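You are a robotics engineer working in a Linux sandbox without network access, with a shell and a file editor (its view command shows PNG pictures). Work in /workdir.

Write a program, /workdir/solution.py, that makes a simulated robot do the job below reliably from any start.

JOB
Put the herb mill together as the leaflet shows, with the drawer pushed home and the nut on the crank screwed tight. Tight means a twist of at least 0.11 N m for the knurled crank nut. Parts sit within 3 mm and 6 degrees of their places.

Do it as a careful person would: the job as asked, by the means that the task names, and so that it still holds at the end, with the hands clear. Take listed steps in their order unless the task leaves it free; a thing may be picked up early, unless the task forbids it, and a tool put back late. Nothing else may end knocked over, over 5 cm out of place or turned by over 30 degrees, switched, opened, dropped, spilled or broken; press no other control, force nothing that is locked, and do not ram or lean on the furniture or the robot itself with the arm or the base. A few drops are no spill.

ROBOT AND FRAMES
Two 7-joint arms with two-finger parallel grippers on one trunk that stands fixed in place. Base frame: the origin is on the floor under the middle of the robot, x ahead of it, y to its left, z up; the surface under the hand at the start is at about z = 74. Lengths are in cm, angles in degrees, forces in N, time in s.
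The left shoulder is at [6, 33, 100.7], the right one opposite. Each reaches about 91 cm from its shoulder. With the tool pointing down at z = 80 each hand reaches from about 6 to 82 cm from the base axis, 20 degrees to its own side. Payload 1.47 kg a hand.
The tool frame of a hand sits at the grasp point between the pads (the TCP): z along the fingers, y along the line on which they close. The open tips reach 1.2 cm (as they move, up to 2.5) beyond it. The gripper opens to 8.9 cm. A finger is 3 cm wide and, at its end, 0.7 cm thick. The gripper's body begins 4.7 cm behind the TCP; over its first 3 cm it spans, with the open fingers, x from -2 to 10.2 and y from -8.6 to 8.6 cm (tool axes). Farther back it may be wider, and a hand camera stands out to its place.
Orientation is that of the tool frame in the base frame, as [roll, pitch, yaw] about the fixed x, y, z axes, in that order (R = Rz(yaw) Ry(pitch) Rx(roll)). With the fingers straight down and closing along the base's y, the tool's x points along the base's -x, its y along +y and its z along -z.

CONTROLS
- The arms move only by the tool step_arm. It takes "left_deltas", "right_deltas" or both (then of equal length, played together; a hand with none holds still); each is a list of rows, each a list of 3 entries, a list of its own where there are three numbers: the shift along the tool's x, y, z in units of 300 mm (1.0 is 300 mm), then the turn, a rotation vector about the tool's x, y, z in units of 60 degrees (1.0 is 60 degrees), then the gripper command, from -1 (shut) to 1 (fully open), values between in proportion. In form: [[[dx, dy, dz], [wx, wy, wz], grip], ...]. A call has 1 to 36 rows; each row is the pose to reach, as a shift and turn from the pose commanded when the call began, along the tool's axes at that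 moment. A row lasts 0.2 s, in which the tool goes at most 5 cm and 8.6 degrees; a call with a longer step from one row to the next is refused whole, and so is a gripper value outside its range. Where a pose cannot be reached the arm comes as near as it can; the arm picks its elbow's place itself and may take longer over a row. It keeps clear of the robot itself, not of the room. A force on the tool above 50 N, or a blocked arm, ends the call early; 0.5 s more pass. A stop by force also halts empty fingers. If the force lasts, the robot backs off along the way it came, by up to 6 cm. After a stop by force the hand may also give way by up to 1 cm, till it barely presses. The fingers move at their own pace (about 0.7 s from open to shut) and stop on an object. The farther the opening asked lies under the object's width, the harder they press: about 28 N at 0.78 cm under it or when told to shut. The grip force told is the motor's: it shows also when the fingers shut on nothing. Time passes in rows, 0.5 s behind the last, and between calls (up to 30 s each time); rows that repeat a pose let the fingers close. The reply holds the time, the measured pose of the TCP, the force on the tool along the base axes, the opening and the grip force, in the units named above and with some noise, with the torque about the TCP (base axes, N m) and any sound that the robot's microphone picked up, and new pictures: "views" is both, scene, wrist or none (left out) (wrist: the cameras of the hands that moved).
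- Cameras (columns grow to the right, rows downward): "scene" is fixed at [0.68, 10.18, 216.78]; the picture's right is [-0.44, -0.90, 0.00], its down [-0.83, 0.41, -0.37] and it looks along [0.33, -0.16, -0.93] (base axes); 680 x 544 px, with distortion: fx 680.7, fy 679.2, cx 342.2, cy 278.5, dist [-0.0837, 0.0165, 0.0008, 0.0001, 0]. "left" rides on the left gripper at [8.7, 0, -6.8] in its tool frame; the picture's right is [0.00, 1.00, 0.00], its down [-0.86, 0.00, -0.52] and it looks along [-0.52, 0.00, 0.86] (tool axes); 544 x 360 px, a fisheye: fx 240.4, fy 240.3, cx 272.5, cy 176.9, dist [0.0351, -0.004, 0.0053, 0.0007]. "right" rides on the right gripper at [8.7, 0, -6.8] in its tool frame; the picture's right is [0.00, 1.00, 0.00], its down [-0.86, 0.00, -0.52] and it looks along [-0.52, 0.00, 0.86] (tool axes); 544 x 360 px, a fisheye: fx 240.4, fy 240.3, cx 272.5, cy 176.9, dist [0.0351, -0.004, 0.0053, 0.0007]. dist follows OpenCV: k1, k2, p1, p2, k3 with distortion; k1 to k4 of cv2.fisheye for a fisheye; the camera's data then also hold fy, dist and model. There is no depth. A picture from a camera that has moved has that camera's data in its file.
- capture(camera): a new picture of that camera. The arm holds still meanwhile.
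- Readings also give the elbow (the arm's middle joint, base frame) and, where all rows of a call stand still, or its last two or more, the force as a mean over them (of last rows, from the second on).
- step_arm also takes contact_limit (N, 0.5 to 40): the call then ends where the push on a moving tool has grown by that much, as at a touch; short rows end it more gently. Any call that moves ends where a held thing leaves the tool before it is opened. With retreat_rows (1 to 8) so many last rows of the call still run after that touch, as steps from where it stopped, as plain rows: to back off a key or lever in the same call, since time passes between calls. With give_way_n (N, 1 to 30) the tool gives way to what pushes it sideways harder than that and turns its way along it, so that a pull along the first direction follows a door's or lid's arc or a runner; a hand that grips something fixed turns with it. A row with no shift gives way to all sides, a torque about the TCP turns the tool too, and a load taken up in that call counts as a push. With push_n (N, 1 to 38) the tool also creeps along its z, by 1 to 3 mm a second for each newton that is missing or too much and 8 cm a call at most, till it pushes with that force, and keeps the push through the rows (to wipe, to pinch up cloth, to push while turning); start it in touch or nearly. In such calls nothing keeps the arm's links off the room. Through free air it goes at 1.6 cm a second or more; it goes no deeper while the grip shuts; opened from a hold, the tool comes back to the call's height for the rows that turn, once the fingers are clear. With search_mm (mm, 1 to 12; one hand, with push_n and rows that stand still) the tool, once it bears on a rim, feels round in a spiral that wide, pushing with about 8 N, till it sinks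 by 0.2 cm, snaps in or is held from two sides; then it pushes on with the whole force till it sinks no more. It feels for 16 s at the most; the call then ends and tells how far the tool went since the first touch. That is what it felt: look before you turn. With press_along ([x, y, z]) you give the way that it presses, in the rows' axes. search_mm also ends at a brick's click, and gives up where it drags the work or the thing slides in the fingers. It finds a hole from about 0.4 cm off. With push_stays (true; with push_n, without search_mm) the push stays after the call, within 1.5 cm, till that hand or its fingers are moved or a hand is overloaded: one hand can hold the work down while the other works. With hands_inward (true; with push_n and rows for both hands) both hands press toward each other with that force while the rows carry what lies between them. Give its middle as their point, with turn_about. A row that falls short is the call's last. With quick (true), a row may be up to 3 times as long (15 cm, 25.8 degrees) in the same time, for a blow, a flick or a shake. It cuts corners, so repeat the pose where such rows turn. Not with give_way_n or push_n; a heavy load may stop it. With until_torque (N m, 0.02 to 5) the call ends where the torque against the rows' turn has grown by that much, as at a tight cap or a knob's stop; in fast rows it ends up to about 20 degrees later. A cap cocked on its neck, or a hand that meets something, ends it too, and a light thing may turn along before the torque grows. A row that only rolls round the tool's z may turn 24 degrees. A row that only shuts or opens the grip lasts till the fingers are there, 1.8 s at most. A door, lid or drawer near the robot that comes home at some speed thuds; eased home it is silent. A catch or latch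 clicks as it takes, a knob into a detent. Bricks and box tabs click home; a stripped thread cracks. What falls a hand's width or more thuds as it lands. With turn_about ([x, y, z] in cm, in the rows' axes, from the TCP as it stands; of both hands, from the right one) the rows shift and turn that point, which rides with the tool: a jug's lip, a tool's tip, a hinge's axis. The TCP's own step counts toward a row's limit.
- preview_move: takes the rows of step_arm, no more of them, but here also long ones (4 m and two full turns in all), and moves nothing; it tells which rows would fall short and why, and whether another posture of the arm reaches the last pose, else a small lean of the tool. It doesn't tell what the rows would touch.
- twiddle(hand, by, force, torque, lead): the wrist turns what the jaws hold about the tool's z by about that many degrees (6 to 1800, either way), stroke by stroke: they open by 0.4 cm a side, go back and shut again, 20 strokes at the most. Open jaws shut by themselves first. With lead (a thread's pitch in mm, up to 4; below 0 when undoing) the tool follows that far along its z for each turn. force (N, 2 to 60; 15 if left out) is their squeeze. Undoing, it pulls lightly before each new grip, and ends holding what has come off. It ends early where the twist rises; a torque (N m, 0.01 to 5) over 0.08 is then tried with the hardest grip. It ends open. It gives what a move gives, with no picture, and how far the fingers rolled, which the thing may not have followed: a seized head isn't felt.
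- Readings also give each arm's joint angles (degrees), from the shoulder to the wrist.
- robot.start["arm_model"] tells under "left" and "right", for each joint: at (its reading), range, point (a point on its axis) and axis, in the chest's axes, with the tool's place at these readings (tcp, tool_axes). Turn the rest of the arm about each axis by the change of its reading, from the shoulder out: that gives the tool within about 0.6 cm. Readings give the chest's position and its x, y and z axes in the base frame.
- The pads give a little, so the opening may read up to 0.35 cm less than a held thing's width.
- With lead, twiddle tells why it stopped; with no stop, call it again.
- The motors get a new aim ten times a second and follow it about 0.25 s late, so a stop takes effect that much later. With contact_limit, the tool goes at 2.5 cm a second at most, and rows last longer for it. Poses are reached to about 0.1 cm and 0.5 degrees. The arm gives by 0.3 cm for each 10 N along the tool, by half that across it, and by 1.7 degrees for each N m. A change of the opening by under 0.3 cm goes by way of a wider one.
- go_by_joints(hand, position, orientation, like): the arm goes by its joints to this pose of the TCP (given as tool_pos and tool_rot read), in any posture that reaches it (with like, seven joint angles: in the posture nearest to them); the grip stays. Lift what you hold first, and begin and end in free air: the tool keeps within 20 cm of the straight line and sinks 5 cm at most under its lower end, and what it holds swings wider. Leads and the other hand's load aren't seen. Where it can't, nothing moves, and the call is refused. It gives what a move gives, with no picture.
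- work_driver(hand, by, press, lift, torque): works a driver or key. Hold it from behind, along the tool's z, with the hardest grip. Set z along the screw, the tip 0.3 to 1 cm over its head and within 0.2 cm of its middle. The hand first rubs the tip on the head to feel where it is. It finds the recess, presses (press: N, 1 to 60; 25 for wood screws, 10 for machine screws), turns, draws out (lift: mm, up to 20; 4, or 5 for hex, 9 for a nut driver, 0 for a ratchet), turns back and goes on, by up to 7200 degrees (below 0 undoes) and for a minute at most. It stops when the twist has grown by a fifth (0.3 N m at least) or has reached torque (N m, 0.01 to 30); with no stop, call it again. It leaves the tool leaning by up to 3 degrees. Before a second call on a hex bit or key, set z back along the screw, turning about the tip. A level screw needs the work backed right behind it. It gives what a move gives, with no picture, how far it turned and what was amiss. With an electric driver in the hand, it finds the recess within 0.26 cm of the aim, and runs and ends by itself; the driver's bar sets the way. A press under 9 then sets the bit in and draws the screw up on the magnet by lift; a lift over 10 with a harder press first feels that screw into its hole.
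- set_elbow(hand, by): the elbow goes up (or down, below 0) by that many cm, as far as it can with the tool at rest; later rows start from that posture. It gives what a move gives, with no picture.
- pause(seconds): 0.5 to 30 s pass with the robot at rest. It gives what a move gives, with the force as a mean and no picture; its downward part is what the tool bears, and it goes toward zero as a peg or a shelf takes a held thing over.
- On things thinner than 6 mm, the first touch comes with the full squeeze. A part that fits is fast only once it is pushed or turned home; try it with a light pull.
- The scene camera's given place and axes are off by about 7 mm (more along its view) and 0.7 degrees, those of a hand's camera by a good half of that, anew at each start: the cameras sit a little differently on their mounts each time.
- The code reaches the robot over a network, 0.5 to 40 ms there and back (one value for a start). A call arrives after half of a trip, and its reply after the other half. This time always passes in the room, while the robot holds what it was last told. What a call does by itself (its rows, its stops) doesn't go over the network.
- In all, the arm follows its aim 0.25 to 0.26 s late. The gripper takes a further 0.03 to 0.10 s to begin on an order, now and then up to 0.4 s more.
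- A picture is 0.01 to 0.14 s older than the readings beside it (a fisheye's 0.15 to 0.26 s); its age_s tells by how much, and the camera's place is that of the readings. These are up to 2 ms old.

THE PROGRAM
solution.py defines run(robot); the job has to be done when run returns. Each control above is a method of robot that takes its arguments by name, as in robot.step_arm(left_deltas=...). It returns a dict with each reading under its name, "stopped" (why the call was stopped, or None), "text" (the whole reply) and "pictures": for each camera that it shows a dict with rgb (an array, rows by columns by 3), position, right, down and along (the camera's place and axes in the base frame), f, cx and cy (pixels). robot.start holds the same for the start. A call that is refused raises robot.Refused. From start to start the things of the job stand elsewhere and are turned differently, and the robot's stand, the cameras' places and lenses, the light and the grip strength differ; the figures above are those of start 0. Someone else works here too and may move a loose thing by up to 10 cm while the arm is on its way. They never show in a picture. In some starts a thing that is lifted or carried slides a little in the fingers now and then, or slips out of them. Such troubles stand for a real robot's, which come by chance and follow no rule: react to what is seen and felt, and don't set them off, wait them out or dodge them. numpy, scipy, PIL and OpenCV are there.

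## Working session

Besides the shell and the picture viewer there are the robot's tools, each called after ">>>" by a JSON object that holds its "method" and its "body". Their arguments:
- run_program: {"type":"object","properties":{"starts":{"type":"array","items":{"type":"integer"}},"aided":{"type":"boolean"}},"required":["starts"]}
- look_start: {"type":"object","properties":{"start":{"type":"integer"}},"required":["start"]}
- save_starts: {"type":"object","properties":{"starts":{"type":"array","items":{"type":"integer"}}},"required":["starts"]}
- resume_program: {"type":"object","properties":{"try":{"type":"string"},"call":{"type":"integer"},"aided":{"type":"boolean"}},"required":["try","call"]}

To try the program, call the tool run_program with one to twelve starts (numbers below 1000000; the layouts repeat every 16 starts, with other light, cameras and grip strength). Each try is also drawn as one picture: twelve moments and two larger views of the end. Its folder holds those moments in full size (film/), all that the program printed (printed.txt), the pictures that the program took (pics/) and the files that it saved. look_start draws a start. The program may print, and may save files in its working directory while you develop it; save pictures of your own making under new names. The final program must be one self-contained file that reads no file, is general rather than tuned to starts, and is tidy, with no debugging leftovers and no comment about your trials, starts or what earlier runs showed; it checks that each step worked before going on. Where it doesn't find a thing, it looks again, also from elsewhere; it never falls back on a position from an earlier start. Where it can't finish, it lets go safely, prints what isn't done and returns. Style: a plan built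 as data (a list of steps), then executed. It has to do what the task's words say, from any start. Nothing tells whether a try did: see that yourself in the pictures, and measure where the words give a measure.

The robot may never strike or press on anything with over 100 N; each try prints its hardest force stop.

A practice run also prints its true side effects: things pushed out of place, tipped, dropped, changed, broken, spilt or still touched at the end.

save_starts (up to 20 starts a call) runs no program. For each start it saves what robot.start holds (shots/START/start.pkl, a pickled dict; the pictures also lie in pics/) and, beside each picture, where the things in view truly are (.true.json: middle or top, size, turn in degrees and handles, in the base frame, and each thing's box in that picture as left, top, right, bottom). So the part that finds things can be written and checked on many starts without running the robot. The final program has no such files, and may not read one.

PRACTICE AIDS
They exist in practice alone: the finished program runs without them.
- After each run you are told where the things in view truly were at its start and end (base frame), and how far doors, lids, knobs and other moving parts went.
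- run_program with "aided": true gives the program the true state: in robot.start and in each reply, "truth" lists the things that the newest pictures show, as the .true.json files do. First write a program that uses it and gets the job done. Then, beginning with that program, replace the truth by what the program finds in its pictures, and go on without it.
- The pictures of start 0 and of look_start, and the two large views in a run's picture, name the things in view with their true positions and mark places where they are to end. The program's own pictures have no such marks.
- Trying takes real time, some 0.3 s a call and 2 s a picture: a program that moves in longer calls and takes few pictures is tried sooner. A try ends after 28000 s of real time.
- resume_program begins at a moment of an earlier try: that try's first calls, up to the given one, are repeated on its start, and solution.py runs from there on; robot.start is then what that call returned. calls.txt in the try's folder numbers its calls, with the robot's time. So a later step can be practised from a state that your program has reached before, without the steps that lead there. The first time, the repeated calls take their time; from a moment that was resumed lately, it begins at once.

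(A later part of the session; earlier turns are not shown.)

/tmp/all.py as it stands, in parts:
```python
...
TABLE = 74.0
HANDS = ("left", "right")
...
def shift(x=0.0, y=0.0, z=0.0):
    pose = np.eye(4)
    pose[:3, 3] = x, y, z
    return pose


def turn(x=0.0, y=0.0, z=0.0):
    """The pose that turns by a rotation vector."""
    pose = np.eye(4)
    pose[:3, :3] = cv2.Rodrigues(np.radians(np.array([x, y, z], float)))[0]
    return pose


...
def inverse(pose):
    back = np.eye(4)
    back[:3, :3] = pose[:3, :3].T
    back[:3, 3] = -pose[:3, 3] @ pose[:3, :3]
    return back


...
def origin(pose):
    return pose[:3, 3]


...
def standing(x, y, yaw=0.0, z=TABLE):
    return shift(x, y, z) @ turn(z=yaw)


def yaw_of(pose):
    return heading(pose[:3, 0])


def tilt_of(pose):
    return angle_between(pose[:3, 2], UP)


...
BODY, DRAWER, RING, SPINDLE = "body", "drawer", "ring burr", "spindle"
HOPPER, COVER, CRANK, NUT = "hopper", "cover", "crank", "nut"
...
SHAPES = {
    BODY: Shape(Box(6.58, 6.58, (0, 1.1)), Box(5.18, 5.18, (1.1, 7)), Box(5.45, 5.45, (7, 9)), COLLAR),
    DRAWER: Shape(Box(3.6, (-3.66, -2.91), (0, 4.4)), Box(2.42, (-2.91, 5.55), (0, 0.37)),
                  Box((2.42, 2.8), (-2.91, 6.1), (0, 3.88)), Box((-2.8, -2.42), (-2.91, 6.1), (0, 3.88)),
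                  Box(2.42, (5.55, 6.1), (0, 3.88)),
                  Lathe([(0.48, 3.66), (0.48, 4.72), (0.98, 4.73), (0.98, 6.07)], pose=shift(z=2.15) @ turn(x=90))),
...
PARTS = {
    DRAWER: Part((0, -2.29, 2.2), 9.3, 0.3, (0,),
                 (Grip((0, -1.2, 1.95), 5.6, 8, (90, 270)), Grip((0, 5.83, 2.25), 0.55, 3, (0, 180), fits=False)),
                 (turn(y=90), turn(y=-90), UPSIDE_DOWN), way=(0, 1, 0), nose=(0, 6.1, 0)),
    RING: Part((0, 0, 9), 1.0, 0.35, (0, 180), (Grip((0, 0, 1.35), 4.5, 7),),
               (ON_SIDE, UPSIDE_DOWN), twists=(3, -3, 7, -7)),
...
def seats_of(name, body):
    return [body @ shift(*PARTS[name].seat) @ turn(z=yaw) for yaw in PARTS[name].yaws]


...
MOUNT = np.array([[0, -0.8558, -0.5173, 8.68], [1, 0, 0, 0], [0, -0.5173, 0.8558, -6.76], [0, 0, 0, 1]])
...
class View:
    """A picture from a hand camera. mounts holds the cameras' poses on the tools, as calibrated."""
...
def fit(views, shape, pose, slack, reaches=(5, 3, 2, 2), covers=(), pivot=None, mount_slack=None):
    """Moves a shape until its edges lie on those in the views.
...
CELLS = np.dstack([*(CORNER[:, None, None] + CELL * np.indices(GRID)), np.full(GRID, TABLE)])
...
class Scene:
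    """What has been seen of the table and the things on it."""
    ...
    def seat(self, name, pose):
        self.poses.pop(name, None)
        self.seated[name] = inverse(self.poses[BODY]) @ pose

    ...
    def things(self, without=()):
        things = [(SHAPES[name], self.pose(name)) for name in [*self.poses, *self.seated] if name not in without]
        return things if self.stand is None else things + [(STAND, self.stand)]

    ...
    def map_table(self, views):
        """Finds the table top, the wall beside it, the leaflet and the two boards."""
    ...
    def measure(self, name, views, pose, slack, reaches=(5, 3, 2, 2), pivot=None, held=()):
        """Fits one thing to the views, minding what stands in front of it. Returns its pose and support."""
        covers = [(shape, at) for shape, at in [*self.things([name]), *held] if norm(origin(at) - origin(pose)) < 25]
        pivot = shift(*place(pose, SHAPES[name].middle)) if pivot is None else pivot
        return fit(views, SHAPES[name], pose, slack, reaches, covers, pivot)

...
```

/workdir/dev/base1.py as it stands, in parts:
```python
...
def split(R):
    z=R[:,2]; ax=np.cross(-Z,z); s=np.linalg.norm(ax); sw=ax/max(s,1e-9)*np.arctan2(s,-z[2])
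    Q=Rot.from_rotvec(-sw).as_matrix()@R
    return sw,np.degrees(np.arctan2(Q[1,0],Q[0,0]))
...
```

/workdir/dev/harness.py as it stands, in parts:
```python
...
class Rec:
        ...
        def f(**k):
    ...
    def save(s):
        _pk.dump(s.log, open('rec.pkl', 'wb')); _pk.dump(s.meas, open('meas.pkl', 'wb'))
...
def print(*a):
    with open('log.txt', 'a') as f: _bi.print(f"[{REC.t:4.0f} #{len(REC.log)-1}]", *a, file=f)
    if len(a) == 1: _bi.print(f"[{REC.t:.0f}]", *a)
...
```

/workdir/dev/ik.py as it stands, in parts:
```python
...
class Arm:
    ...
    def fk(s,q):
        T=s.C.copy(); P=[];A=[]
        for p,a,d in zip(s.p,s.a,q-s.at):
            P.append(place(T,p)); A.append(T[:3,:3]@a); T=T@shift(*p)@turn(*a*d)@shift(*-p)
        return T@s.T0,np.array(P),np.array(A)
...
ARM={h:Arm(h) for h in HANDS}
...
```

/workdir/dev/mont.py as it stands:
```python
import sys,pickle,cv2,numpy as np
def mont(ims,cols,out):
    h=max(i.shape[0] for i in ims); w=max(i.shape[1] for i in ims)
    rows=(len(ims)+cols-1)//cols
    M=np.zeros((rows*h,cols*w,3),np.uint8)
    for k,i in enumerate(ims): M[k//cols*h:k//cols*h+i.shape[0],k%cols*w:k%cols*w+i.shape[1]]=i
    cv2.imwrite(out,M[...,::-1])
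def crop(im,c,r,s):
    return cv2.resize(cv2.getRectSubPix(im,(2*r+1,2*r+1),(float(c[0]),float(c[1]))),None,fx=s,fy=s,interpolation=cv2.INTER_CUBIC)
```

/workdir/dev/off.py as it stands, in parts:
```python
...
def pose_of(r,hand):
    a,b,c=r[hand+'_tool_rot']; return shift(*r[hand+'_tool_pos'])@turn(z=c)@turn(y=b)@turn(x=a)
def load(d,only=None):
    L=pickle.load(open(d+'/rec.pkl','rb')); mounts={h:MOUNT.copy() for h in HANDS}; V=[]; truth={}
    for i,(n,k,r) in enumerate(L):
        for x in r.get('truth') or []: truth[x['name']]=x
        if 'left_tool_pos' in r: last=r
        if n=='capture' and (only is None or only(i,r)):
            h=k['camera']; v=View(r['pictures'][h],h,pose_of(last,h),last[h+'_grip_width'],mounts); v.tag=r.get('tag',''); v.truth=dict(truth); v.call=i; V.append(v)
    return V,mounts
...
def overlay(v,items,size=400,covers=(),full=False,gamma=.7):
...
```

View /workdir/runs/023_start177/film/06_257s.png

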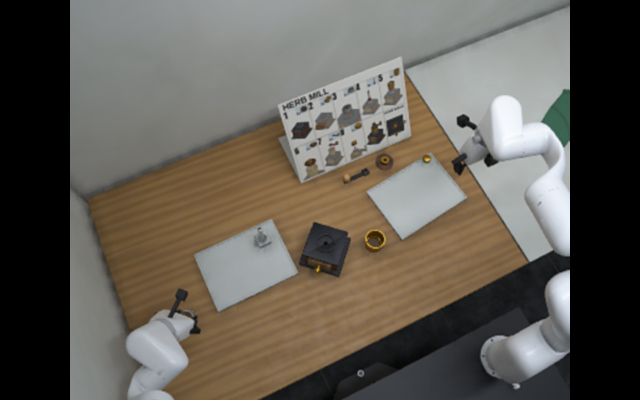

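```bash
cd /workdir && ls runs | tr '\n' ' '; cat > dev/t31.py <<'EOF'
from ik import *
for d in sorted(glob.glob('/workdir/runs/02[124]_start*')):
    if not os.path.exists(d+'/rec.pkl'): continue
    L=pickle.load(open(d+'/rec.pkl','rb'))
    mounts={h:MOUNT.copy() for h in HANDS}; V=[]
    top=(0,); tope=(0,)
    for i,(n,k,r) in enumerate(L):
        if 'left_elbow' in r:
            last=r
            P=ARM['left'].fk(np.array(r['left_joint angles']))[1]
            if i>8:
                top=max(top,(round(P[5][1],1),round(P[5][0]),round(P[5][2]),i,r.get('tag')))
                tope=max(tope,(round(max(P[2][1],P[3][1]),1),i))
        if n=='capture' and len(V)<8:
            h=k['camera']; V.append(View(r['pictures'][h],h,pose_of(last,h),last[h+'_grip_width'],mounts))
    s=Scene(); s.map_table(V)
    rows = np.flatnonzero((np.abs(CELLS[:, 0, 0] - 60) < 16) & s.table.any(axis=1))
    edge = np.polyfit(CELLS[rows, 0, 0], [CELLS[row, s.table[row], 1].max() for row in rows], 1)
    print(d[-12:],'wall y at x=15,45,75',np.polyval(edge,[15,45,75]).round(1),'wrist',top,'elbow',tope, flush=True)
EOF
cd dev && timeout 550 python3 t31.py
```

```text
002_start2 003_start2 004_start12 005_start12 006_start3 007_start8 008_start1 008_start14 008_start8 009_start0 009_start1 009_start10 009_start11 009_start13 009_start14 009_start2 009_start4 009_start5 009_start6 009_start7 009_start9 010_start8 012_start24 012_start40 012_start56 012_start8 013_start16 013_start17 013_start18 013_start19 013_start20 013_start21 013_start22 013_start23 014_start25 014_start26 014_start27 014_start28 014_start29 014_start30 014_start31 014_start72 015_start0 015_start12 015_start3 015_start8 016_start101 016_start103 016_start106 016_start107 016_start109 016_start110 016_start97 016_start98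 017_start0 018_start0 018_start12 018_start3 018_start9 019_start0 019_start12 019_start3 019_start9 020_start112 020_start113 020_start114 020_start115 020_start116 020_start117 020_start118 020_start119 020_start120 020_start121 020_start122 020_start123 021_start124 021_start125 021_start126 021_start127 021_start128 021_start130 021_start132 021_start133 021_start136 021_start139 021_start146 021_start155 022_start160 022_start161 022_start162 022_start163 022_start164 022_start165 022_start166 022_start167 022_start168 022_start169 022_start170 022_start171 023_start172 023_start173 023_start174 023_start175 023_start176 023_start177 023_start178 023_start179 023_start180 023_start181 023_start182 023_start183 024_start176 024_start177 021_start124 wall y at x=15,45,75 [64.3 64.1 63.8] wrist (np.float64(47.8), 48, 102, 84, 'mount/fetch/pick') elbow (np.float64(43.3), 85)
021_start125 wall y at x=15,45,75 [75.8 75.8 75.8] wrist (np.float64(52.7), 56, 103, 79, 'slide_drawer_in/fetch/pick') elbow (np.float64(44.7), 80)
021_start126 wall y at x=15,45,75 [75.8 75.8 75.8] wrist (np.float64(56.8), 45, 107, 129, 'mount/fetch/pick') elbow (np.float64(38.5), 296)
021_start127 wall y at x=15,45,75 [75.8 75.8 75.8] wrist (np.float64(52.4), 32, 110, 332, 'tighten_nut') elbow (np.float64(40.5), 68)
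021_start128 wall y at x=15,45,75 [63.9 63.6 63.3] wrist (np.float64(44.9), 49, 106, 78, 'slide_drawer_in/fetch/pick') elbow (np.float64(40.3), 17)
021_start130 wall y at x=15,45,75 [64. 64. 64.] wrist (np.float64(42.7), 49, 128, 25, 'look_around/look/park') elbow (np.float64(38.1), 18)
021_start132 wall y at x=15,45,75 [58.7 58.3 58. ] wrist (np.float64(42.4), 49, 128, 332, 'tighten_nut/park') elbow (np.float64(42.0), 107)
021_start133 wall y at x=15,45,75 [75.8 75.8 75.8] wrist (np.float64(49.6), 61, 103, 64, 'slide_drawer_in/fetch/pick') elbow (np.float64(41.8), 68)
021_start136 wall y at x=15,45,75 [75.8 75.8 75.8] wrist (np.float64(48.9), 27, 110, 463, 'tighten_nut') elbow (np.float64(43.9), 71)
021_start139 wall y at x=15,45,75 [58.8 58.8 58.7] wrist (np.float64(42.8), 49, 128, 49, 'look_around/look/park') elbow (np.float64(40.5), 17)
021_start146 wall y at x=15,45,75 [64.2 63.8 63.5] wrist (np.float64(42.7), 49, 128, 47, 'recover/survey/park') elbow (np.float64(46.4), 139)
021_start155 wall y at x=15,45,75 [58.5 58.5 58.5] wrist (np.float64(42.6), 48, 128, 483, 'find_crank/look/park') elbow (np.float64(40.7), 17)
022_start160 wall y at x=15,45,75 [62.9 63.1 63.3] wrist (np.float64(43.6), 49, 107, 113, 'slide_drawer_in/fetch/pick') elbow (np.float64(42.6), 136)
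022_start161 wall y at x=15,45,75 [63.8 63.8 63.8] wrist (np.float64(47.7), 45, 101, 139, 'fetch/set_aside/put_down') elbow (np.float64(48.0), 139)
022_start162 wall y at x=15,45,75 [63.2 63.2 63.2] wrist (np.float64(42.7), 49, 128, 32, 'find_mouth/look/park') elbow (np.float64(37.9), 18)
022_start163 wall y at x=15,45,75 [63. 63. 63.] wrist (np.float64(42.8), 48, 127, 56, 'look_around/look/park') elbow (np.float64(43.3), 97)
022_start164 wall y at x=15,45,75 [58.5 58.5 58.5] wrist (np.float64(42.6), 48, 127, 103, 'look_around/look/park') elbow (np.float64(40.5), 17)
022_start165 wall y at x=15,45,75 [75.8 75.8 75.8] wrist (np.float64(49.6), 61, 103, 67, 'slide_drawer_in/fetch/pick') elbow (np.float64(41.8), 67)
022_start166 wall y at x=15,45,75 [63.5 63.5 63.5] wrist (np.float64(46.8), 45, 116, 283, 'examine/look_around/look') elbow (np.float64(44.3), 83)
022_start167 wall y at x=15,45,75 [75.8 75.8 75.8] wrist (np.float64(51.1), 59, 108, 111, 'slide_drawer_in/fetch/pick') elbow (np.float64(38.3), 18)
022_start168 wall y at x=15,45,75 [75.8 75.8 75.8] wrist (np.float64(48.8), 28, 110, 233, 'tighten_nut') elbow (np.float64(40.4), 46)
022_start169 wall y at x=15,45,75 [58.7 58.5 58.4] wrist (np.float64(42.7), 48, 128, 62, 'look_around/look/park') elbow (np.float64(41.5), 129)
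022_start170 wall y at x=15,45,75 [75.8 75.8 75.8] wrist (np.float64(48.7), 37, 110, 285, 'tighten_nut') elbow (np.float64(38.9), 53)
022_start171 wall y at x=15,45,75 [58.5 58.5 58.5] wrist (np.float64(43.3), 49, 128, 50, 'look_around/look/park') elbow (np.float64(42.1), 163)
024_start176 wall y at x=15,45,75 [62.4 62.7 63.1] wrist (np.float64(49.2), 54, 107, 95, 'slide_drawer_in/fetch/pick') elbow (np.float64(41.4), 118)
024_start177 wall y at x=15,45,75 [64.9 64.7 64.4] wrist (np.float64(49.4), 42, 101, 101, 'fetch/set_aside/put_down') elbow (np.float64(47.3), 101)
```

```bash
cd /workdir/runs/023_start177/pics && for f in 090_left 104_left 107_left 109_left 111_left 114_left 146_left 148_left 167_left 169_left 178_left; do python3 -c "
import json,numpy as np
d=json.load(open('$f.json')); p=np.array(d['position']); a=np.array(d['along']); print('$f',p,(p+a*(75-p[2])/a[2]).round(1))"; done
```

```text
090_left [53.77  3.59 86.67] [48.6  8.5 75. ]
104_left [52.92  5.   99.02] [50.9  6.2 75. ]
107_left [75.2  38.67 93.91] [76.6 27.  75. ]
109_left [76.93 27.27 97.24] [76.7 27.2 75. ]
111_left [73.32 16.13 93.92] [76.6 27.3 75. ]
114_left [83.74 27.68 90.89] [77.  27.2 75. ]
146_left [59.01 46.51 99.92] [56.5 45.8 75. ]
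148_left [64.73 48.05 88.85] [56.7 46.  75. ]
167_left [67.92 50.57 99.94] [65.3 49.7 75. ]
169_left [73.68 52.49 88.95] [65.7 50.  75. ]
178_left [62.73 -7.6  95.45] [56.1  2.9 75. ]
```

```bash
cd /workdir/runs && cat 023_start177/pics/000_scene.json; echo; python3 - <<'EOF'
import json,numpy as np,cv2
d=json.load(open('023_start177/pics/000_scene.json'))
K=np.array([[d['f'],0,d['cx']],[0,d['fy'],d['cy']],[0,0,1]])
def ray(u,v,z):
    p=cv2.undistortPoints(np.array([[[(u-70)*1.36,v*1.36]]],float),K,np.array(d['dist']))[0,0]
    r=np.array(d['along'])+p[0]*np.array(d['right'])+p[1]*np.array(d['down'])
    return (np.array(d['position'])+r*(z-d['position'][2])/r[2]).round(1)
print('body',ray(326,244,83),'ring',ray(183,318,79),'wrist',ray(150,345,102),ray(128,345,102),'elbow',ray(150,395,124), 'corner',ray(88,197,74),ray(130,330,74))
EOF
ls 024_start177/film; python3 -c "
from PIL import Image
a=Image.open('/workdir/runs/023_start177/film/06_257s.png').crop((70,230,300,400)).resize((920,680),Image.BICUBIC); a.save('/tmp/crop177.png')"; grep -rn "blocked" /workdir/runs/*/log.txt /workdir/runs/*/printed.txt | cut -c1-260 | head -20
```

```text
{"position": [18.17, 22.02, 226.14], "right": [-0.4411, -0.8974, 0.0], "down": [-0.8301, 0.408, -0.3801], "along": [0.3411, -0.1677, -0.925], "f": 680.7, "cx": 342.2, "cy": 278.5, "fy": 679.2, "dist": [-0.0837, 0.0165, 0.0008, 0.0001, 0], "model": "radial", "age_s": 0.069}
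body [58.9  0.5 83. ] ring [58.1 47.7 79. ] wrist [ 49.2  53.4 102. ] [ 51.5  58.4 102. ] elbow [ 34.6  51.1 124. ] corner [111.6  63.8  74. ] [63.  64.6 74. ]
00_0s.png
01_27s.png
02_59s.png
03_115s.png
04_149s.png
05_191s.png
06_239s.png
07_301s.png
08_376s.png
09_469s.png
10_582s.png
11_696s.png
/workdir/runs/015_start0/log.txt:190:[ 401 #177]       step recover/survey/park {} l [ 34.25  38.49 103.8 ] F[-0.4, -0.7, -0.9] w8.88 ["left joints allow a turn about the tool's z of: [250.0, -270.0]", 'the left forearm leant on something, up to 53 N', 'stoppe
/workdir/runs/015_start0/log.txt:191:[ 401 #177] set the spindle through the ring: a move ended early: stopped in row 13 (left hand): the arm was blocked (forearm on something outside); the commanded pose is now the measured one
/workdir/runs/015_start0/log.txt:194:[ 402 #178]       step recover/survey/park {} l [ 34.25  38.51 103.72] F[-0.3, 0.1, -0.7] w8.88 ["left joints allow a turn about the tool's z of: [250.0, -270.0]", 'the left forearm leant on something, up to 22 N', 'stopped
/workdir/runs/015_start0/log.txt:195:[ 402 #178] set the spindle through the ring: a move ended early: stopped in row 2 (left hand): the arm was blocked (forearm on something outside); the commanded pose is now the measured one
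/workdir/runs/015_start0/log.txt:198:[ 404 #179]       step recover/survey/park {} l [ 33.3   40.64 103.98] F[0.2, -0.4, -0.2] w8.88 ["left joints allow a turn about the tool's z of: [250.0, -280.0]", 'the left forearm leant on something, up to 15 N', 'stopped
/workdir/runs/015_start0/log.txt:199:[ 404 #179] set the spindle through the ring: a move ended early: stopped in row 5 (left hand): the arm was blocked (forearm on something outside); the commanded pose is now the measured one
/workdir/runs/003_start2/printed.txt:66:burr spindle [48.16642513 22.6        90.09518714] stopped in row 2 (left hand): the arm was blocked (upper arm on something outside); the commanded pose is now the measured one [50.32 22.09 93.23]
/workdir/runs/003_start2/printed.txt:67:powder drawer [51.268 37.5   87.324] stopped in row 2 (left hand): the arm was blocked (upper arm on something outside); the commanded pose is now the measured one [50.4  25.69 96.39]
/workdir/runs/003_start2/printed.txt:68:powder drawer [52.084      36.08664654 87.324     ] stopped in row 3 (left hand): the arm was blocked (upper arm on something outside); the commanded pose is now the measured one [50.44 27.12 94.81]
/workdir/runs/003_start2/printed.txt:69:powder drawer [52.084      38.91335346 87.324     ] stopped in row 2 (left hand): the arm was blocked (upper arm on something outside); the commanded pose is now the measured one [50.39 26.77 94.3 ]
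/workdir/runs/003_start2/printed.txt:71:powder drawer [47.05779476 37.5        85.66700859] stopped in row 4 (left hand): the arm was blocked (upper arm on something outside); the commanded pose is now the measured one [52.72 37.16 86.49]
/workdir/runs/015_start0/printed.txt:3:[401] set the spindle through the ring: a move ended early: stopped in row 13 (left hand): the arm was blocked (forearm on something outside); the commanded pose is now the measured one
/workdir/runs/015_start0/printed.txt:4:[402] set the spindle through the ring: a move ended early: stopped in row 2 (left hand): the arm was blocked (forearm on something outside); the commanded pose is now the measured one
/workdir/runs/015_start0/printed.txt:5:[404] set the spindle through the ring: a move ended early: stopped in row 5 (left hand): the arm was blocked (forearm on something outside); the commanded pose is now the measured one
/workdir/runs/023_start177/printed.txt:1:seat the ring burr in the notches: a move ended early: stopped in row 14 (left hand): the arm was blocked (forearm on something outside); the commanded pose is now the measured one
```

View /tmp/crop177.png

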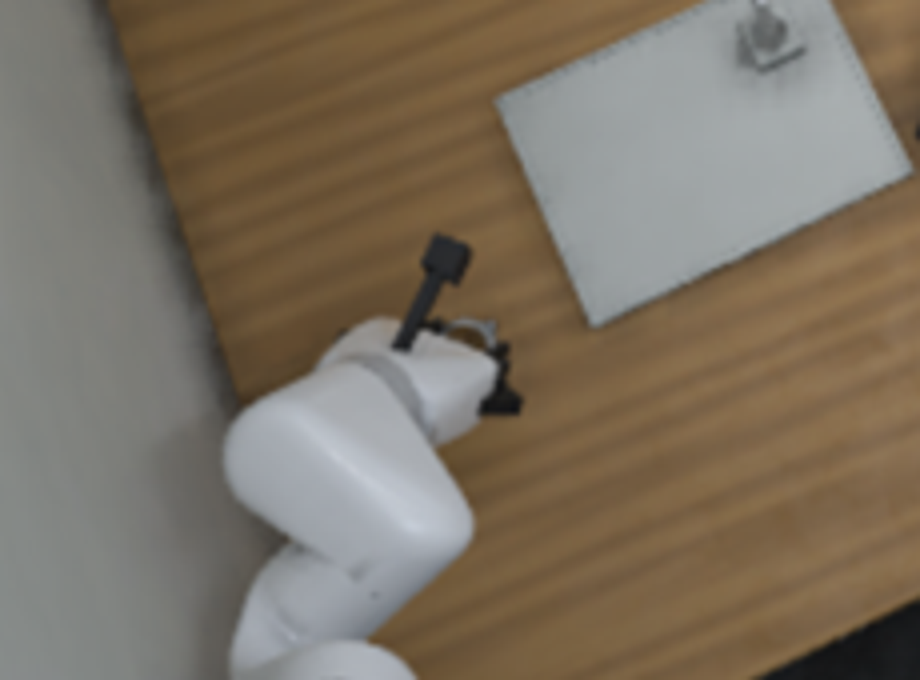

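```bash
cd /workdir && cat > dev/t32.py <<'EOF'
from off import *
from PIL import Image
def fileview(path,hand='right',width=8.9):
    d=json.load(open(path+'.json')); d['rgb']=np.array(Image.open(path+'.png').convert('RGB'))
    eye=np.eye(4); eye[:3,0]=d['right']; eye[:3,1]=d['down']; eye[:3,2]=d['along']; eye[:3,3]=d['position']
    u,_,vt=np.linalg.svd(eye[:3,:3]); eye[:3,:3]=u@vt
    return View(d,hand,eye@inverse(MOUNT),width,{h:MOUNT.copy() for h in HANDS})
if __name__=='__main__':
    v=fileview('/workdir/runs/023_start176/pics/497_right')
    s=Scene(); body=standing(48.5,0.6,69)
    body,sup=fit([v],SHAPES[BODY],body,(1,1,0,0,0,3),(8,5,3,2,2)); print('body',origin(body),yaw_of(body),sup)
    s.poses[BODY]=body
    for n in (HOPPER,COVER): s.seat(n,seats_of(n,body)[0])
    s.seat(NUT,seats_of(NUT,body)[0]@shift(z=0.8)); s.seat(CRANK,seats_of(CRANK,body)[0]@turn(z=-91)@turn(y=8))
    ims=[]
    for tilt in (0,4,8):
        hub=origin(s.pose(CRANK))
        starts = [shift(*hub) @ turn(z=yaw) @ turn(y=tilt) for yaw in range(0, 360, 10)]
        sc=[s.measure(CRANK, [v], pose, (0, 0, 0, 0, 3, 5), (6, 3), pose)[1] for pose in starts]
        print(tilt,np.array(sc))
        rough=starts[int(np.argmax(sc))]
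        pose,sup=s.measure(CRANK, [v], rough, (0.2, 0.2, 0.05, 1, 5, 5), (6, 4, 3, 2), rough)
        print('  ',origin(pose),yaw_of(pose),tilt_of(pose),sup, 'nut',s.measure(NUT,[v],s.pose(NUT),(0.2,0.2,0.05,0,0,0))[1])
        ims.append(overlay(v,[(SHAPES[CRANK],pose)],size=500,covers=s.things([CRANK])))
    ims[0]=overlay(v,[(SHAPES[BODY],body)],size=500,covers=s.things([BODY]))
    Image.fromarray(np.hstack(ims)).save('/tmp/o.png')
EOF
cd dev && python3 t32.py; grep -h "measure find_crank" ../runs/02[0124]_*/log.txt | awk '{for(i=1;i<=NF;i++) if($i=="find_crank"){print $(i+1), $(i+2)}}' | sort | awk '{a[$1]=a[$1]" "$2} END{for(k in a) print k, a[k]}'; grep "find_crank" ../runs/024_start176/log.txt | grep -v genexpr | cut -c1-200
```

```text
body [48.58  0.67 74.  ] 68.76282499811641 0.5600484147598149
0 [0.07 0.04 0.06 0.04 0.07 0.06 0.03 0.11 0.07 0.09 0.05 0.03 0.04 0.03 0.03 0.01 0.01 0.01 0.04 0.03 0.04 0.04 0.03 0.04 0.02 0.01 0.03 0.04 0.05 0.06 0.04 0.04 0.05 0.29 0.59 0.11]
   [48.65  0.6  91.71] -23.13336368412066 7.0373378289105215 0.6270382707214489 nut 0.7987571259686573
4 [0.06 0.03 0.06 0.04 0.09 0.06 0.03 0.09 0.07 0.09 0.05 0.04 0.05 0.02 0.04 0.02 0.01 0.02 0.03 0.04 0.04 0.04 0.03 0.04 0.02 0.01 0.03 0.03 0.04 0.04 0.05 0.03 0.07 0.24 0.6  0.11]
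   [48.75  0.57 91.72] -23.24655535632724 9.615214523493904 0.6230600290312276 nut 0.7987571259686573
8 [0.07 0.04 0.06 0.04 0.06 0.06 0.04 0.09 0.07 0.07 0.04 0.05 0.05 0.03 0.04 0.02 0.01 0.02 0.03 0.04 0.04 0.04 0.04 0.04 0.02 0.01 0.03 0.04 0.05 0.03 0.05 0.04 0.06 0.22 0.59 0.11]
   [48.77  0.56 91.71] -23.254021286320988 9.874162218030722 0.6276871555709388 nut 0.7987571259686573
nut  0.54 0.67 0.72 0.73 0.74 0.75 0.75 0.76 0.76 0.76 0.76 0.76 0.76 0.76 0.77 0.77 0.77 0.77 0.77 0.77 0.77 0.77 0.77 0.77 0.77 0.77 0.77 0.77 0.77 0.78 0.78 0.78 0.78 0.78 0.78 0.78 0.78 0.78 0.78 0.78 0.78 0.78 0.78 0.78 0.78 0.79 0.79 0.79 0.79 0.79 0.79 0.79 0.79 0.79 0.79 0.80 0.80 0.80 0.80 0.80 0.80 0.80 0.80 0.80 0.80 0.80 0.80 0.80 0.80 0.81 0.81 0.81 0.81 0.81 0.81 0.81 0.81 0.81 0.81 0.81 0.81 0.82 0.82 0.82 0.82 0.82 0.82 0.82 0.83 0.83 0.83 0.83 0.83 0.83 0.83 0.83 0.83 0.84 0.84 0.84 0.84 0.84 0.84 0.84 0.85 0.85 0.85 0.85 0.86 0.86 0.86 0.86 0.86 0.86 0.86 0.88 0.89 0.89 0.89 0.90 0.90 0.90 0.91 0.91 0.91 0.92 0.93
crank  0.08 0.09 0.10 0.10 0.10 0.10 0.10 0.10 0.11 0.11 0.11 0.11 0.29 0.41 0.44 0.47 0.49 0.49 0.52 0.53 0.54 0.54 0.54 0.55 0.55 0.55 0.55 0.55 0.55 0.55 0.56 0.56 0.57 0.57 0.57 0.57 0.57 0.57 0.58 0.58 0.58 0.58 0.59 0.59 0.59 0.60 0.60 0.60 0.61 0.61 0.61 0.61 0.61 0.61 0.61 0.62 0.62 0.62 0.62 0.62 0.62 0.63 0.63 0.64 0.64 0.64 0.64 0.64 0.64 0.64 0.64 0.64 0.65 0.65 0.65 0.66 0.66 0.66 0.66 0.67 0.67 0.67 0.67 0.67 0.68 0.68 0.68 0.68 0.68 0.68 0.69 0.69 0.69 0.70 0.70 0.70 0.70 0.70 0.71 0.71 0.71 0.71 0.71 0.71 0.71 0.71 0.71 0.71 0.72 0.72 0.73 0.73 0.73 0.74 0.75 0.75 0.75 0.75 0.76 0.76 0.76 0.76 0.77 0.77 0.77 0.77 0.77 0.78 0.78 0.78 0.78 0.79 0.80 0.80 0.80 0.80 0.81 0.82 0.82 0.86
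[ 503 #265]    measure find_crank crank 0.67 [48.64  0.45 91.7 ] yaw -24.2 tilt 6.8 moved [ 0.14 -0.12 -0.05] err [-0.18 -0.06  1.1  -0.15] truetilt 9
[ 503 #265]    measure find_crank nut 0.79 [48.68  0.4  93.42] yaw -0.0 tilt 0.0 moved [ 0.01 -0.04 -0.02] err [-0.02 -0.1   0.02 -0.  ] truetilt 0
[ 643 #337]    measure find_crank crank 0.55 [48.69  0.47 91.69] yaw 126.5 tilt 4.8 moved [ 0.05  0.02 -0.01] err [ 0.02 -0.04 -0.01  0.48] truetilt 0
[ 643 #337]    measure find_crank nut 0.78 [48.58  0.49 92.67] yaw 0.0 tilt 0.0 moved [-0.1   0.08 -0.01] err [-0.02 -0.01 -0.03  0.  ] truetilt 0
[ 660 #347]    measure find_crank crank 0.66 [48.61  0.52 91.68] yaw 71.9 tilt 0.9 moved [-0.08  0.05 -0.01] err [-0.05 -0.06 -0.02 -0.05] truetilt 0
[ 660 #347]    measure find_crank nut 0.79 [48.58  0.49 92.65] yaw 0.0 tilt 0.0 moved [ 0.01  0.   -0.01] err [-0.02 -0.01 -0.05  0.  ] truetilt 0
```

View /tmp/o.png

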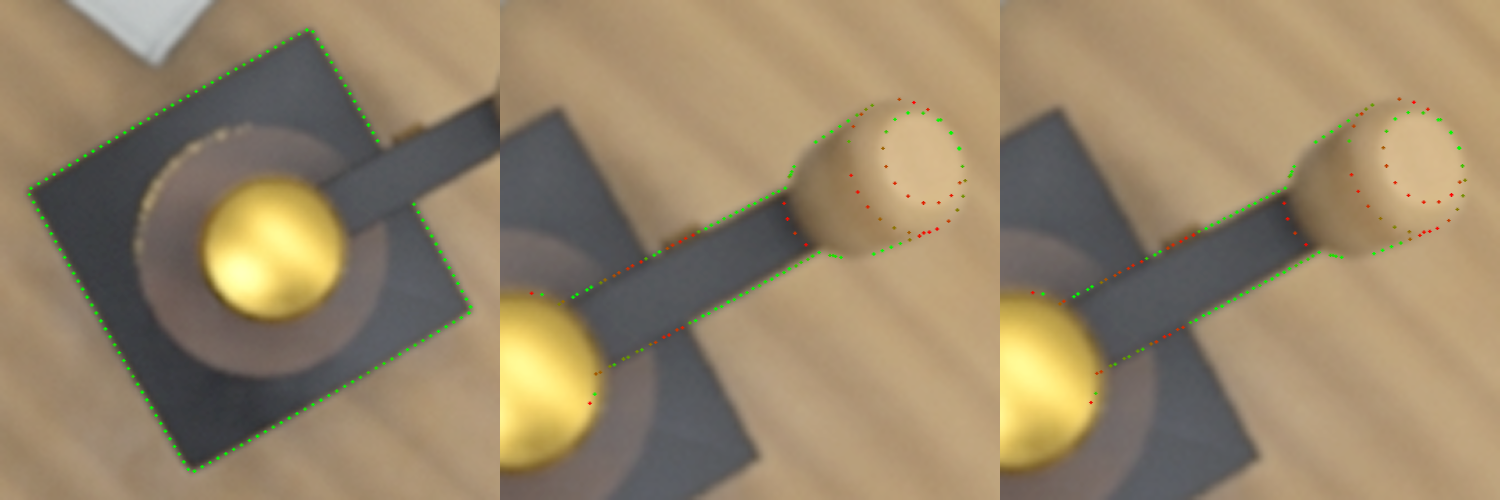

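```bash
cd /workdir && cat runs/023_start176/printed.txt | cut -c1-150 | uniq -c; python3 - <<'EOF'
import json,glob,numpy as np
np.set_printoptions(precision=2,suppress=True)
for f in sorted(glob.glob('/workdir/runs/023_start176/pics/*_*t.json')):
    d=json.load(open(f)); p=np.array(d['position']); a=np.array(d['along'])
    n=int(f.split('/')[-1][:3])
    if 180<n<330 or a[2]<-0.995 and p[2]<111.5 and abs(p[1])<3: print(f[-15:],p,a,p+19*a)
EOF
grep -l "find_crank crank 0.1" runs/02*/log.txt; grep -h "find_crank crank 0.[0-4]" runs/02*/log.txt | cut -c1-200
```

```text
     12 screw the nut tight: the crank is not to be seen on the mill
      1 Not done: screw the nut tight; turn the crank to the side; check the finished mill
/189_right.json [55.13  5.88 99.01] [-0.4  -0.32 -0.86] [47.47 -0.28 82.75]
/197_right.json [ 55.26   5.91 103.69] [-0.4  -0.32 -0.86] [47.62 -0.23 87.41]
/199_right.json [ 48.02 -17.14 100.07] [-0.1  -0.04 -0.99] [ 46.11 -17.85  81.18]
/201_right.json [ 54.07 -15.74  89.49] [-0.5  -0.14 -0.86] [ 44.65 -18.37  73.2 ]
/211_right.json [ 55.15   5.92 106.23] [-0.4  -0.33 -0.86] [47.51 -0.29 89.98]
/217_right.json [ 55.11   6.01 104.79] [-0.4  -0.33 -0.86] [47.53 -0.27 88.54]
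/219_right.json [ 47.04 -40.33  99.98] [-0.27  0.05 -0.96] [ 41.86 -39.4   81.72]
/221_right.json [ 44.56 -36.66  88.37] [-0.45 -0.24 -0.86] [ 35.93 -41.24  72.07]
/229_right.json [ 56.64  -2.38 105.21] [-0.48  0.18 -0.86] [47.44  1.09 88.95]
/236_right.json [ 56.64  -2.54 106.27] [-0.48  0.18 -0.86] [47.44  0.94 90.01]
/239_right.json [ 59.63 -32.92 100.44] [-0.11  0.   -0.99] [ 57.55 -32.9   81.55]
/241_right.json [ 65.56 -32.83  89.49] [-0.52  0.   -0.85] [ 55.7  -32.76  73.25]
/250_right.json [ 47.58   9.14 105.62] [ 0.05 -0.51 -0.86] [48.56 -0.58 89.33]
/289_right.json [ 48.22   0.91 110.62] [-0.01 -0.01 -1.  ] [47.97  0.75 91.62]
s/293_left.json [ 48.28  41.95 110.82] [-0. -0. -1.] [48.25 41.88 91.82]
/294_right.json [ 48.17 -41.85 111.1 ] [-0.   -0.01 -1.  ] [ 48.1  -41.95  92.1 ]
s/296_left.json [ 68.3   41.85 107.83] [-0. -0. -1.] [68.27 41.79 88.83]
/297_right.json [ 68.06 -41.8  107.95] [-0.   -0.01 -1.  ] [ 67.99 -41.91  88.95]
s/300_left.json [ 68.15  14.97 108.2 ] [-0. -0. -1.] [68.11 14.9  89.2 ]
/301_right.json [ 68.17 -15.04 107.73] [-0.   -0.01 -1.  ] [ 68.1  -15.14  88.73]
s/303_left.json [ 48.2   14.98 110.79] [-0. -0. -1.] [48.16 14.91 91.79]
/304_right.json [ 48.1  -15.04 110.81] [-0.   -0.01 -1.  ] [ 48.03 -15.14  91.81]
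/308_right.json [ 48.13   0.98 110.41] [-0.01 -0.02 -1.  ] [47.89  0.69 91.41]
s/313_left.json [ 48.14  41.97 111.06] [-0.  0. -1.] [48.09 41.99 92.06]
/314_right.json [ 47.97 -42.14 110.93] [ 0.01  0.   -1.  ] [ 48.07 -42.11  91.93]
s/316_left.json [ 68.24  42.   107.9 ] [-0.  0. -1.] [68.19 42.02 88.9 ]
/317_right.json [ 67.97 -42.03 107.9 ] [ 0.01  0.   -1.  ] [ 68.08 -42.    88.9 ]
s/319_left.json [ 67.99  14.96 107.94] [-0.  0. -1.] [67.94 14.98 88.94]
/320_right.json [ 67.92 -14.96 108.1 ] [ 0.01  0.   -1.  ] [ 68.03 -14.92  89.1 ]
s/322_left.json [ 48.04  15.   111.09] [-0.  0. -1.] [47.99 15.03 92.09]
/323_right.json [ 48.15 -14.98 110.95] [ 0.01  0.   -1.  ] [ 48.26 -14.94  91.95]
/327_right.json [ 48.18   1.12 110.84] [-0.01 -0.01 -1.  ] [47.99  0.89 91.84]
/346_right.json [ 48.22   1.   110.69] [-0.02 -0.01 -1.  ] [47.87  0.73 91.7 ]
/365_right.json [ 48.3    0.99 110.56] [-0.01 -0.02 -1.  ] [48.04  0.7  91.56]
/384_right.json [ 47.94   1.   110.65] [-0.01 -0.01 -1.  ] [47.82  0.75 91.65]
/403_right.json [ 48.34   1.   110.89] [-0.02 -0.01 -1.  ] [48.01  0.84 91.89]
/422_right.json [ 48.     0.95 110.64] [-0.02 -0.01 -1.  ] [47.68  0.76 91.64]
/441_right.json [ 48.44   1.12 110.72] [-0.01 -0.01 -1.  ] [48.2   0.87 91.72]
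/460_right.json [ 48.21   1.08 110.88] [-0.01 -0.01 -1.  ] [47.93  0.88 91.88]
/479_right.json [ 48.33   1.08 110.77] [-0.02 -0.01 -1.  ] [47.99  0.88 91.77]
/497_right.json [ 48.16   1.01 110.85] [-0.02 -0.01 -1.  ] [47.74  0.8  91.86]
runs/021_start126/log.txt
[ 618 #332]    measure find_crank crank 0.29 [58.7  -1.28 91.74] yaw -87.5 tilt 5.2 moved [0.31 0.06 0.01] err [ 0.15  0.05  0.04 -4.49] truetilt 0
[ 499 #273]    measure find_crank crank 0.41 [56.21  4.42 91.71] yaw -15.0 tilt 27.3 moved [ 0.05 -0.16 -0.04] err [-0.52 -0.04  1.11  0.  ] truetilt 9
[ 730 #373]    measure find_crank crank 0.10 [52.09 10.12 91.74] yaw -129.5 tilt 1.3 moved [-0.05 -0.1  -0.01] err [  15.07   14.33   17.84 -123.53] truetilt 90
[ 759 #390]    measure find_crank crank 0.10 [51.99 10.31 91.75] yaw -118.1 tilt 6.2 moved [-0.15  0.09  0.  ] err [  14.97   14.52   17.85 -112.12] truetilt 90
[ 792 #408]    measure find_crank crank 0.10 [51.97 10.28 91.74] yaw -128.6 tilt 7.8 moved [-0.18  0.06 -0.01] err [  14.95   14.49   17.84 -122.59] truetilt 90
[ 823 #425]    measure find_crank crank 0.10 [52.14 10.19 91.74] yaw -119.6 tilt 8.7 moved [-0.01 -0.03 -0.01] err [  15.12   14.4    17.84 -113.6 ] truetilt 90
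[ 853 #443]    measure find_crank crank 0.10 [52.11 10.31 91.76] yaw -119.4 tilt 5.7 moved [-0.04  0.09  0.01] err [  15.09   14.52   17.86 -113.37] truetilt 90
[ 883 #460]    measure find_crank crank 0.08 [52.13 10.18 91.75] yaw -30.5 tilt 8.0 moved [-0.02 -0.04 -0.  ] err [ 15.11  14.4   17.85 -24.54] truetilt 90
[ 915 #478]    measure find_crank crank 0.11 [52.15 10.24 91.76] yaw -130.1 tilt 8.4 moved [0.01 0.02 0.01] err [  15.13   14.45   17.86 -124.07] truetilt 90
[ 945 #495]    measure find_crank crank 0.10 [52.08 10.21 91.75] yaw -118.8 tilt 5.8 moved [-0.07 -0.01 -0.  ] err [  15.06   14.42   17.85 -112.81] truetilt 90
[ 977 #513]    measure find_crank crank 0.09 [52.21 10.21 91.76] yaw -119.9 tilt 4.4 moved [ 0.07 -0.    0.01] err [  15.19   14.43   17.86 -113.9 ] truetilt 90
[1008 #530]    measure find_crank crank 0.11 [52.09 10.17 91.75] yaw -118.3 tilt 7.5 moved [-0.05 -0.05  0.  ] err [  15.07   14.39   17.85 -112.27] truetilt 90
[1041 #548]    measure find_crank crank 0.11 [52.08 10.22 91.74] yaw -119.4 tilt 4.3 moved [-0.06  0.   -0.01] err [  15.06   14.44   17.84 -113.41] truetilt 90
[1071 #565]    measure find_crank crank 0.11 [52.07 10.16 91.75] yaw -120.0 tilt 4.0 moved [-0.07 -0.06 -0.  ] err [  15.05   14.37   17.85 -113.99] truetilt 90
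[ 603 #381]    measure find_crank crank 0.44 [56.25 -3.85 91.72] yaw -52.0 tilt 17.0 moved [ 0.3   0.02 -0.03] err [-0.27  0.34  1.02 -0.04] truetilt 8
[ 741 #453]    measure find_crank crank 0.49 [56.39 -4.12 91.72] yaw 126.5 tilt 7.3 moved [ 0.14 -0.27 -0.  ] err [ 0.01 -0.03  0.02  0.46] truetilt 0
[ 826 #439]    measure find_crank crank 0.47 [58.47 -3.63 91.74] yaw -26.5 tilt 12.3 moved [ 0.1   0.01 -0.01] err [-0.44  0.1   1.14  0.54] truetilt 8
[ 792 #419]    measure find_crank crank 0.49 [51.84 10.43 91.72] yaw 128.1 tilt 7.1 moved [-0.12 -0.01  0.  ] err [-0.04  0.04  0.02  0.13] truetilt 0
```

```bash
cd /workdir && cat > dev/t33.py <<'EOF'
from t32 import *
def old(s,v):
    hub = origin(s.pose(CRANK))
    starts = [shift(*hub) @ turn(z=yaw) @ turn(y=tilt_of(s.pose(CRANK))) for yaw in range(0, 360, 10)]
    rough = max(starts, key=lambda pose: s.measure(CRANK, [v], pose, (0, 0, 0, 0, 3, 5), (6, 3), pose)[1])
    return s.measure(CRANK, [v], rough, (0.2, 0.2, 0.05, 1, 5, 5), (6, 4, 3, 2), rough)
def new(s,v,sag,slack=(0.1,0.1,0.05,1,2,5)):
    nut,ns=s.measure(NUT,[v],s.pose(NUT),(0.3,0.3,0.05,0,0,0),(8,5,3,2,2))
    s=__import__('copy').deepcopy(s); s.seat(NUT,nut)
    starts=[standing(*origin(nut)[:2],yaw,TABLE+PARTS[CRANK].seat[2])@turn(y=sag) for yaw in range(0,360,10)]
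    return max((s.measure(CRANK,[v],p,slack,(8,5,3,2),p) for p in starts),key=lambda m:m[1])+(ns,)
if __name__=='__main__':
    for k in ('289','308','497'):
        v=fileview(f'/workdir/runs/023_start176/pics/{k}_right')
        s=Scene(); body,sup=fit([v],SHAPES[BODY],standing(48.5,0.6,69),(1,1,0,0,0,3),(8,5,3,2,2)); s.poses[BODY]=body
        for n in (HOPPER,COVER): s.seat(n,seats_of(n,body)[0])
        s.seat(NUT,seats_of(NUT,body)[0]@shift(z=0.8))
        for off in ((0,0),(-0.3,0.1),(-0.55,0.2),(-0.7,0.25)):
            for tilt in (8,0,16):
                s.seat(CRANK,shift(*off)@seats_of(CRANK,body)[0]@turn(z=-91)@turn(y=tilt))
                p,sup=old(s,v); print(k,off,tilt,'old',round(yaw_of(p),1),round(sup,2))
        t=time.time(); p,sup,ns=new(s,v,8); print('  new',round(yaw_of(p),1),round(sup,2),round(ns,2),time.time()-t)
EOF
cd dev && python3 t33.py
```

```text
289 (0, 0) 8 old -23.1 0.67
289 (0, 0) 0 old -23.1 0.66
289 (0, 0) 16 old -23.1 0.65
289 (-0.3, 0.1) 8 old -23.1 0.67
289 (-0.3, 0.1) 0 old -22.9 0.66
289 (-0.3, 0.1) 16 old -23.1 0.46
289 (-0.55, 0.2) 8 old -22.4 0.48
289 (-0.55, 0.2) 0 old -23.0 0.65
289 (-0.55, 0.2) 16 old -22.3 0.46
289 (-0.7, 0.25) 8 old -22.6 0.38
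289 (-0.7, 0.25) 0 old -21.7 0.38
289 (-0.7, 0.25) 16 old -22.4 0.33
  new -23.1 0.67 0.81 2.3356118202209473
308 (0, 0) 8 old -23.1 0.64
308 (0, 0) 0 old -23.2 0.64
308 (0, 0) 16 old -23.1 0.63
308 (-0.3, 0.1) 8 old -23.2 0.65
308 (-0.3, 0.1) 0 old -23.1 0.64
308 (-0.3, 0.1) 16 old -22.3 0.43
308 (-0.55, 0.2) 8 old -23.0 0.46
308 (-0.55, 0.2) 0 old -23.2 0.64
308 (-0.55, 0.2) 16 old -23.2 0.44
308 (-0.7, 0.25) 8 old -22.7 0.39
308 (-0.7, 0.25) 0 old -21.3 0.38
308 (-0.7, 0.25) 16 old -21.7 0.33
  new -23.1 0.64 0.76 2.4672446250915527
497 (0, 0) 8 old -23.3 0.63
497 (0, 0) 0 old -23.1 0.63
497 (0, 0) 16 old -23.0 0.63
497 (-0.3, 0.1) 8 old -23.1 0.63
497 (-0.3, 0.1) 0 old -22.9 0.63
497 (-0.3, 0.1) 16 old -22.8 0.43
497 (-0.55, 0.2) 8 old -23.1 0.47
497 (-0.55, 0.2) 0 old -21.8 0.41
497 (-0.55, 0.2) 16 old -22.6 0.44
497 (-0.7, 0.25) 8 old -22.2 0.34
497 (-0.7, 0.25) 0 old -21.0 0.42
497 (-0.7, 0.25) 16 old -22.0 0.36
  new -23.0 0.64 0.81 2.1096444129943848
```

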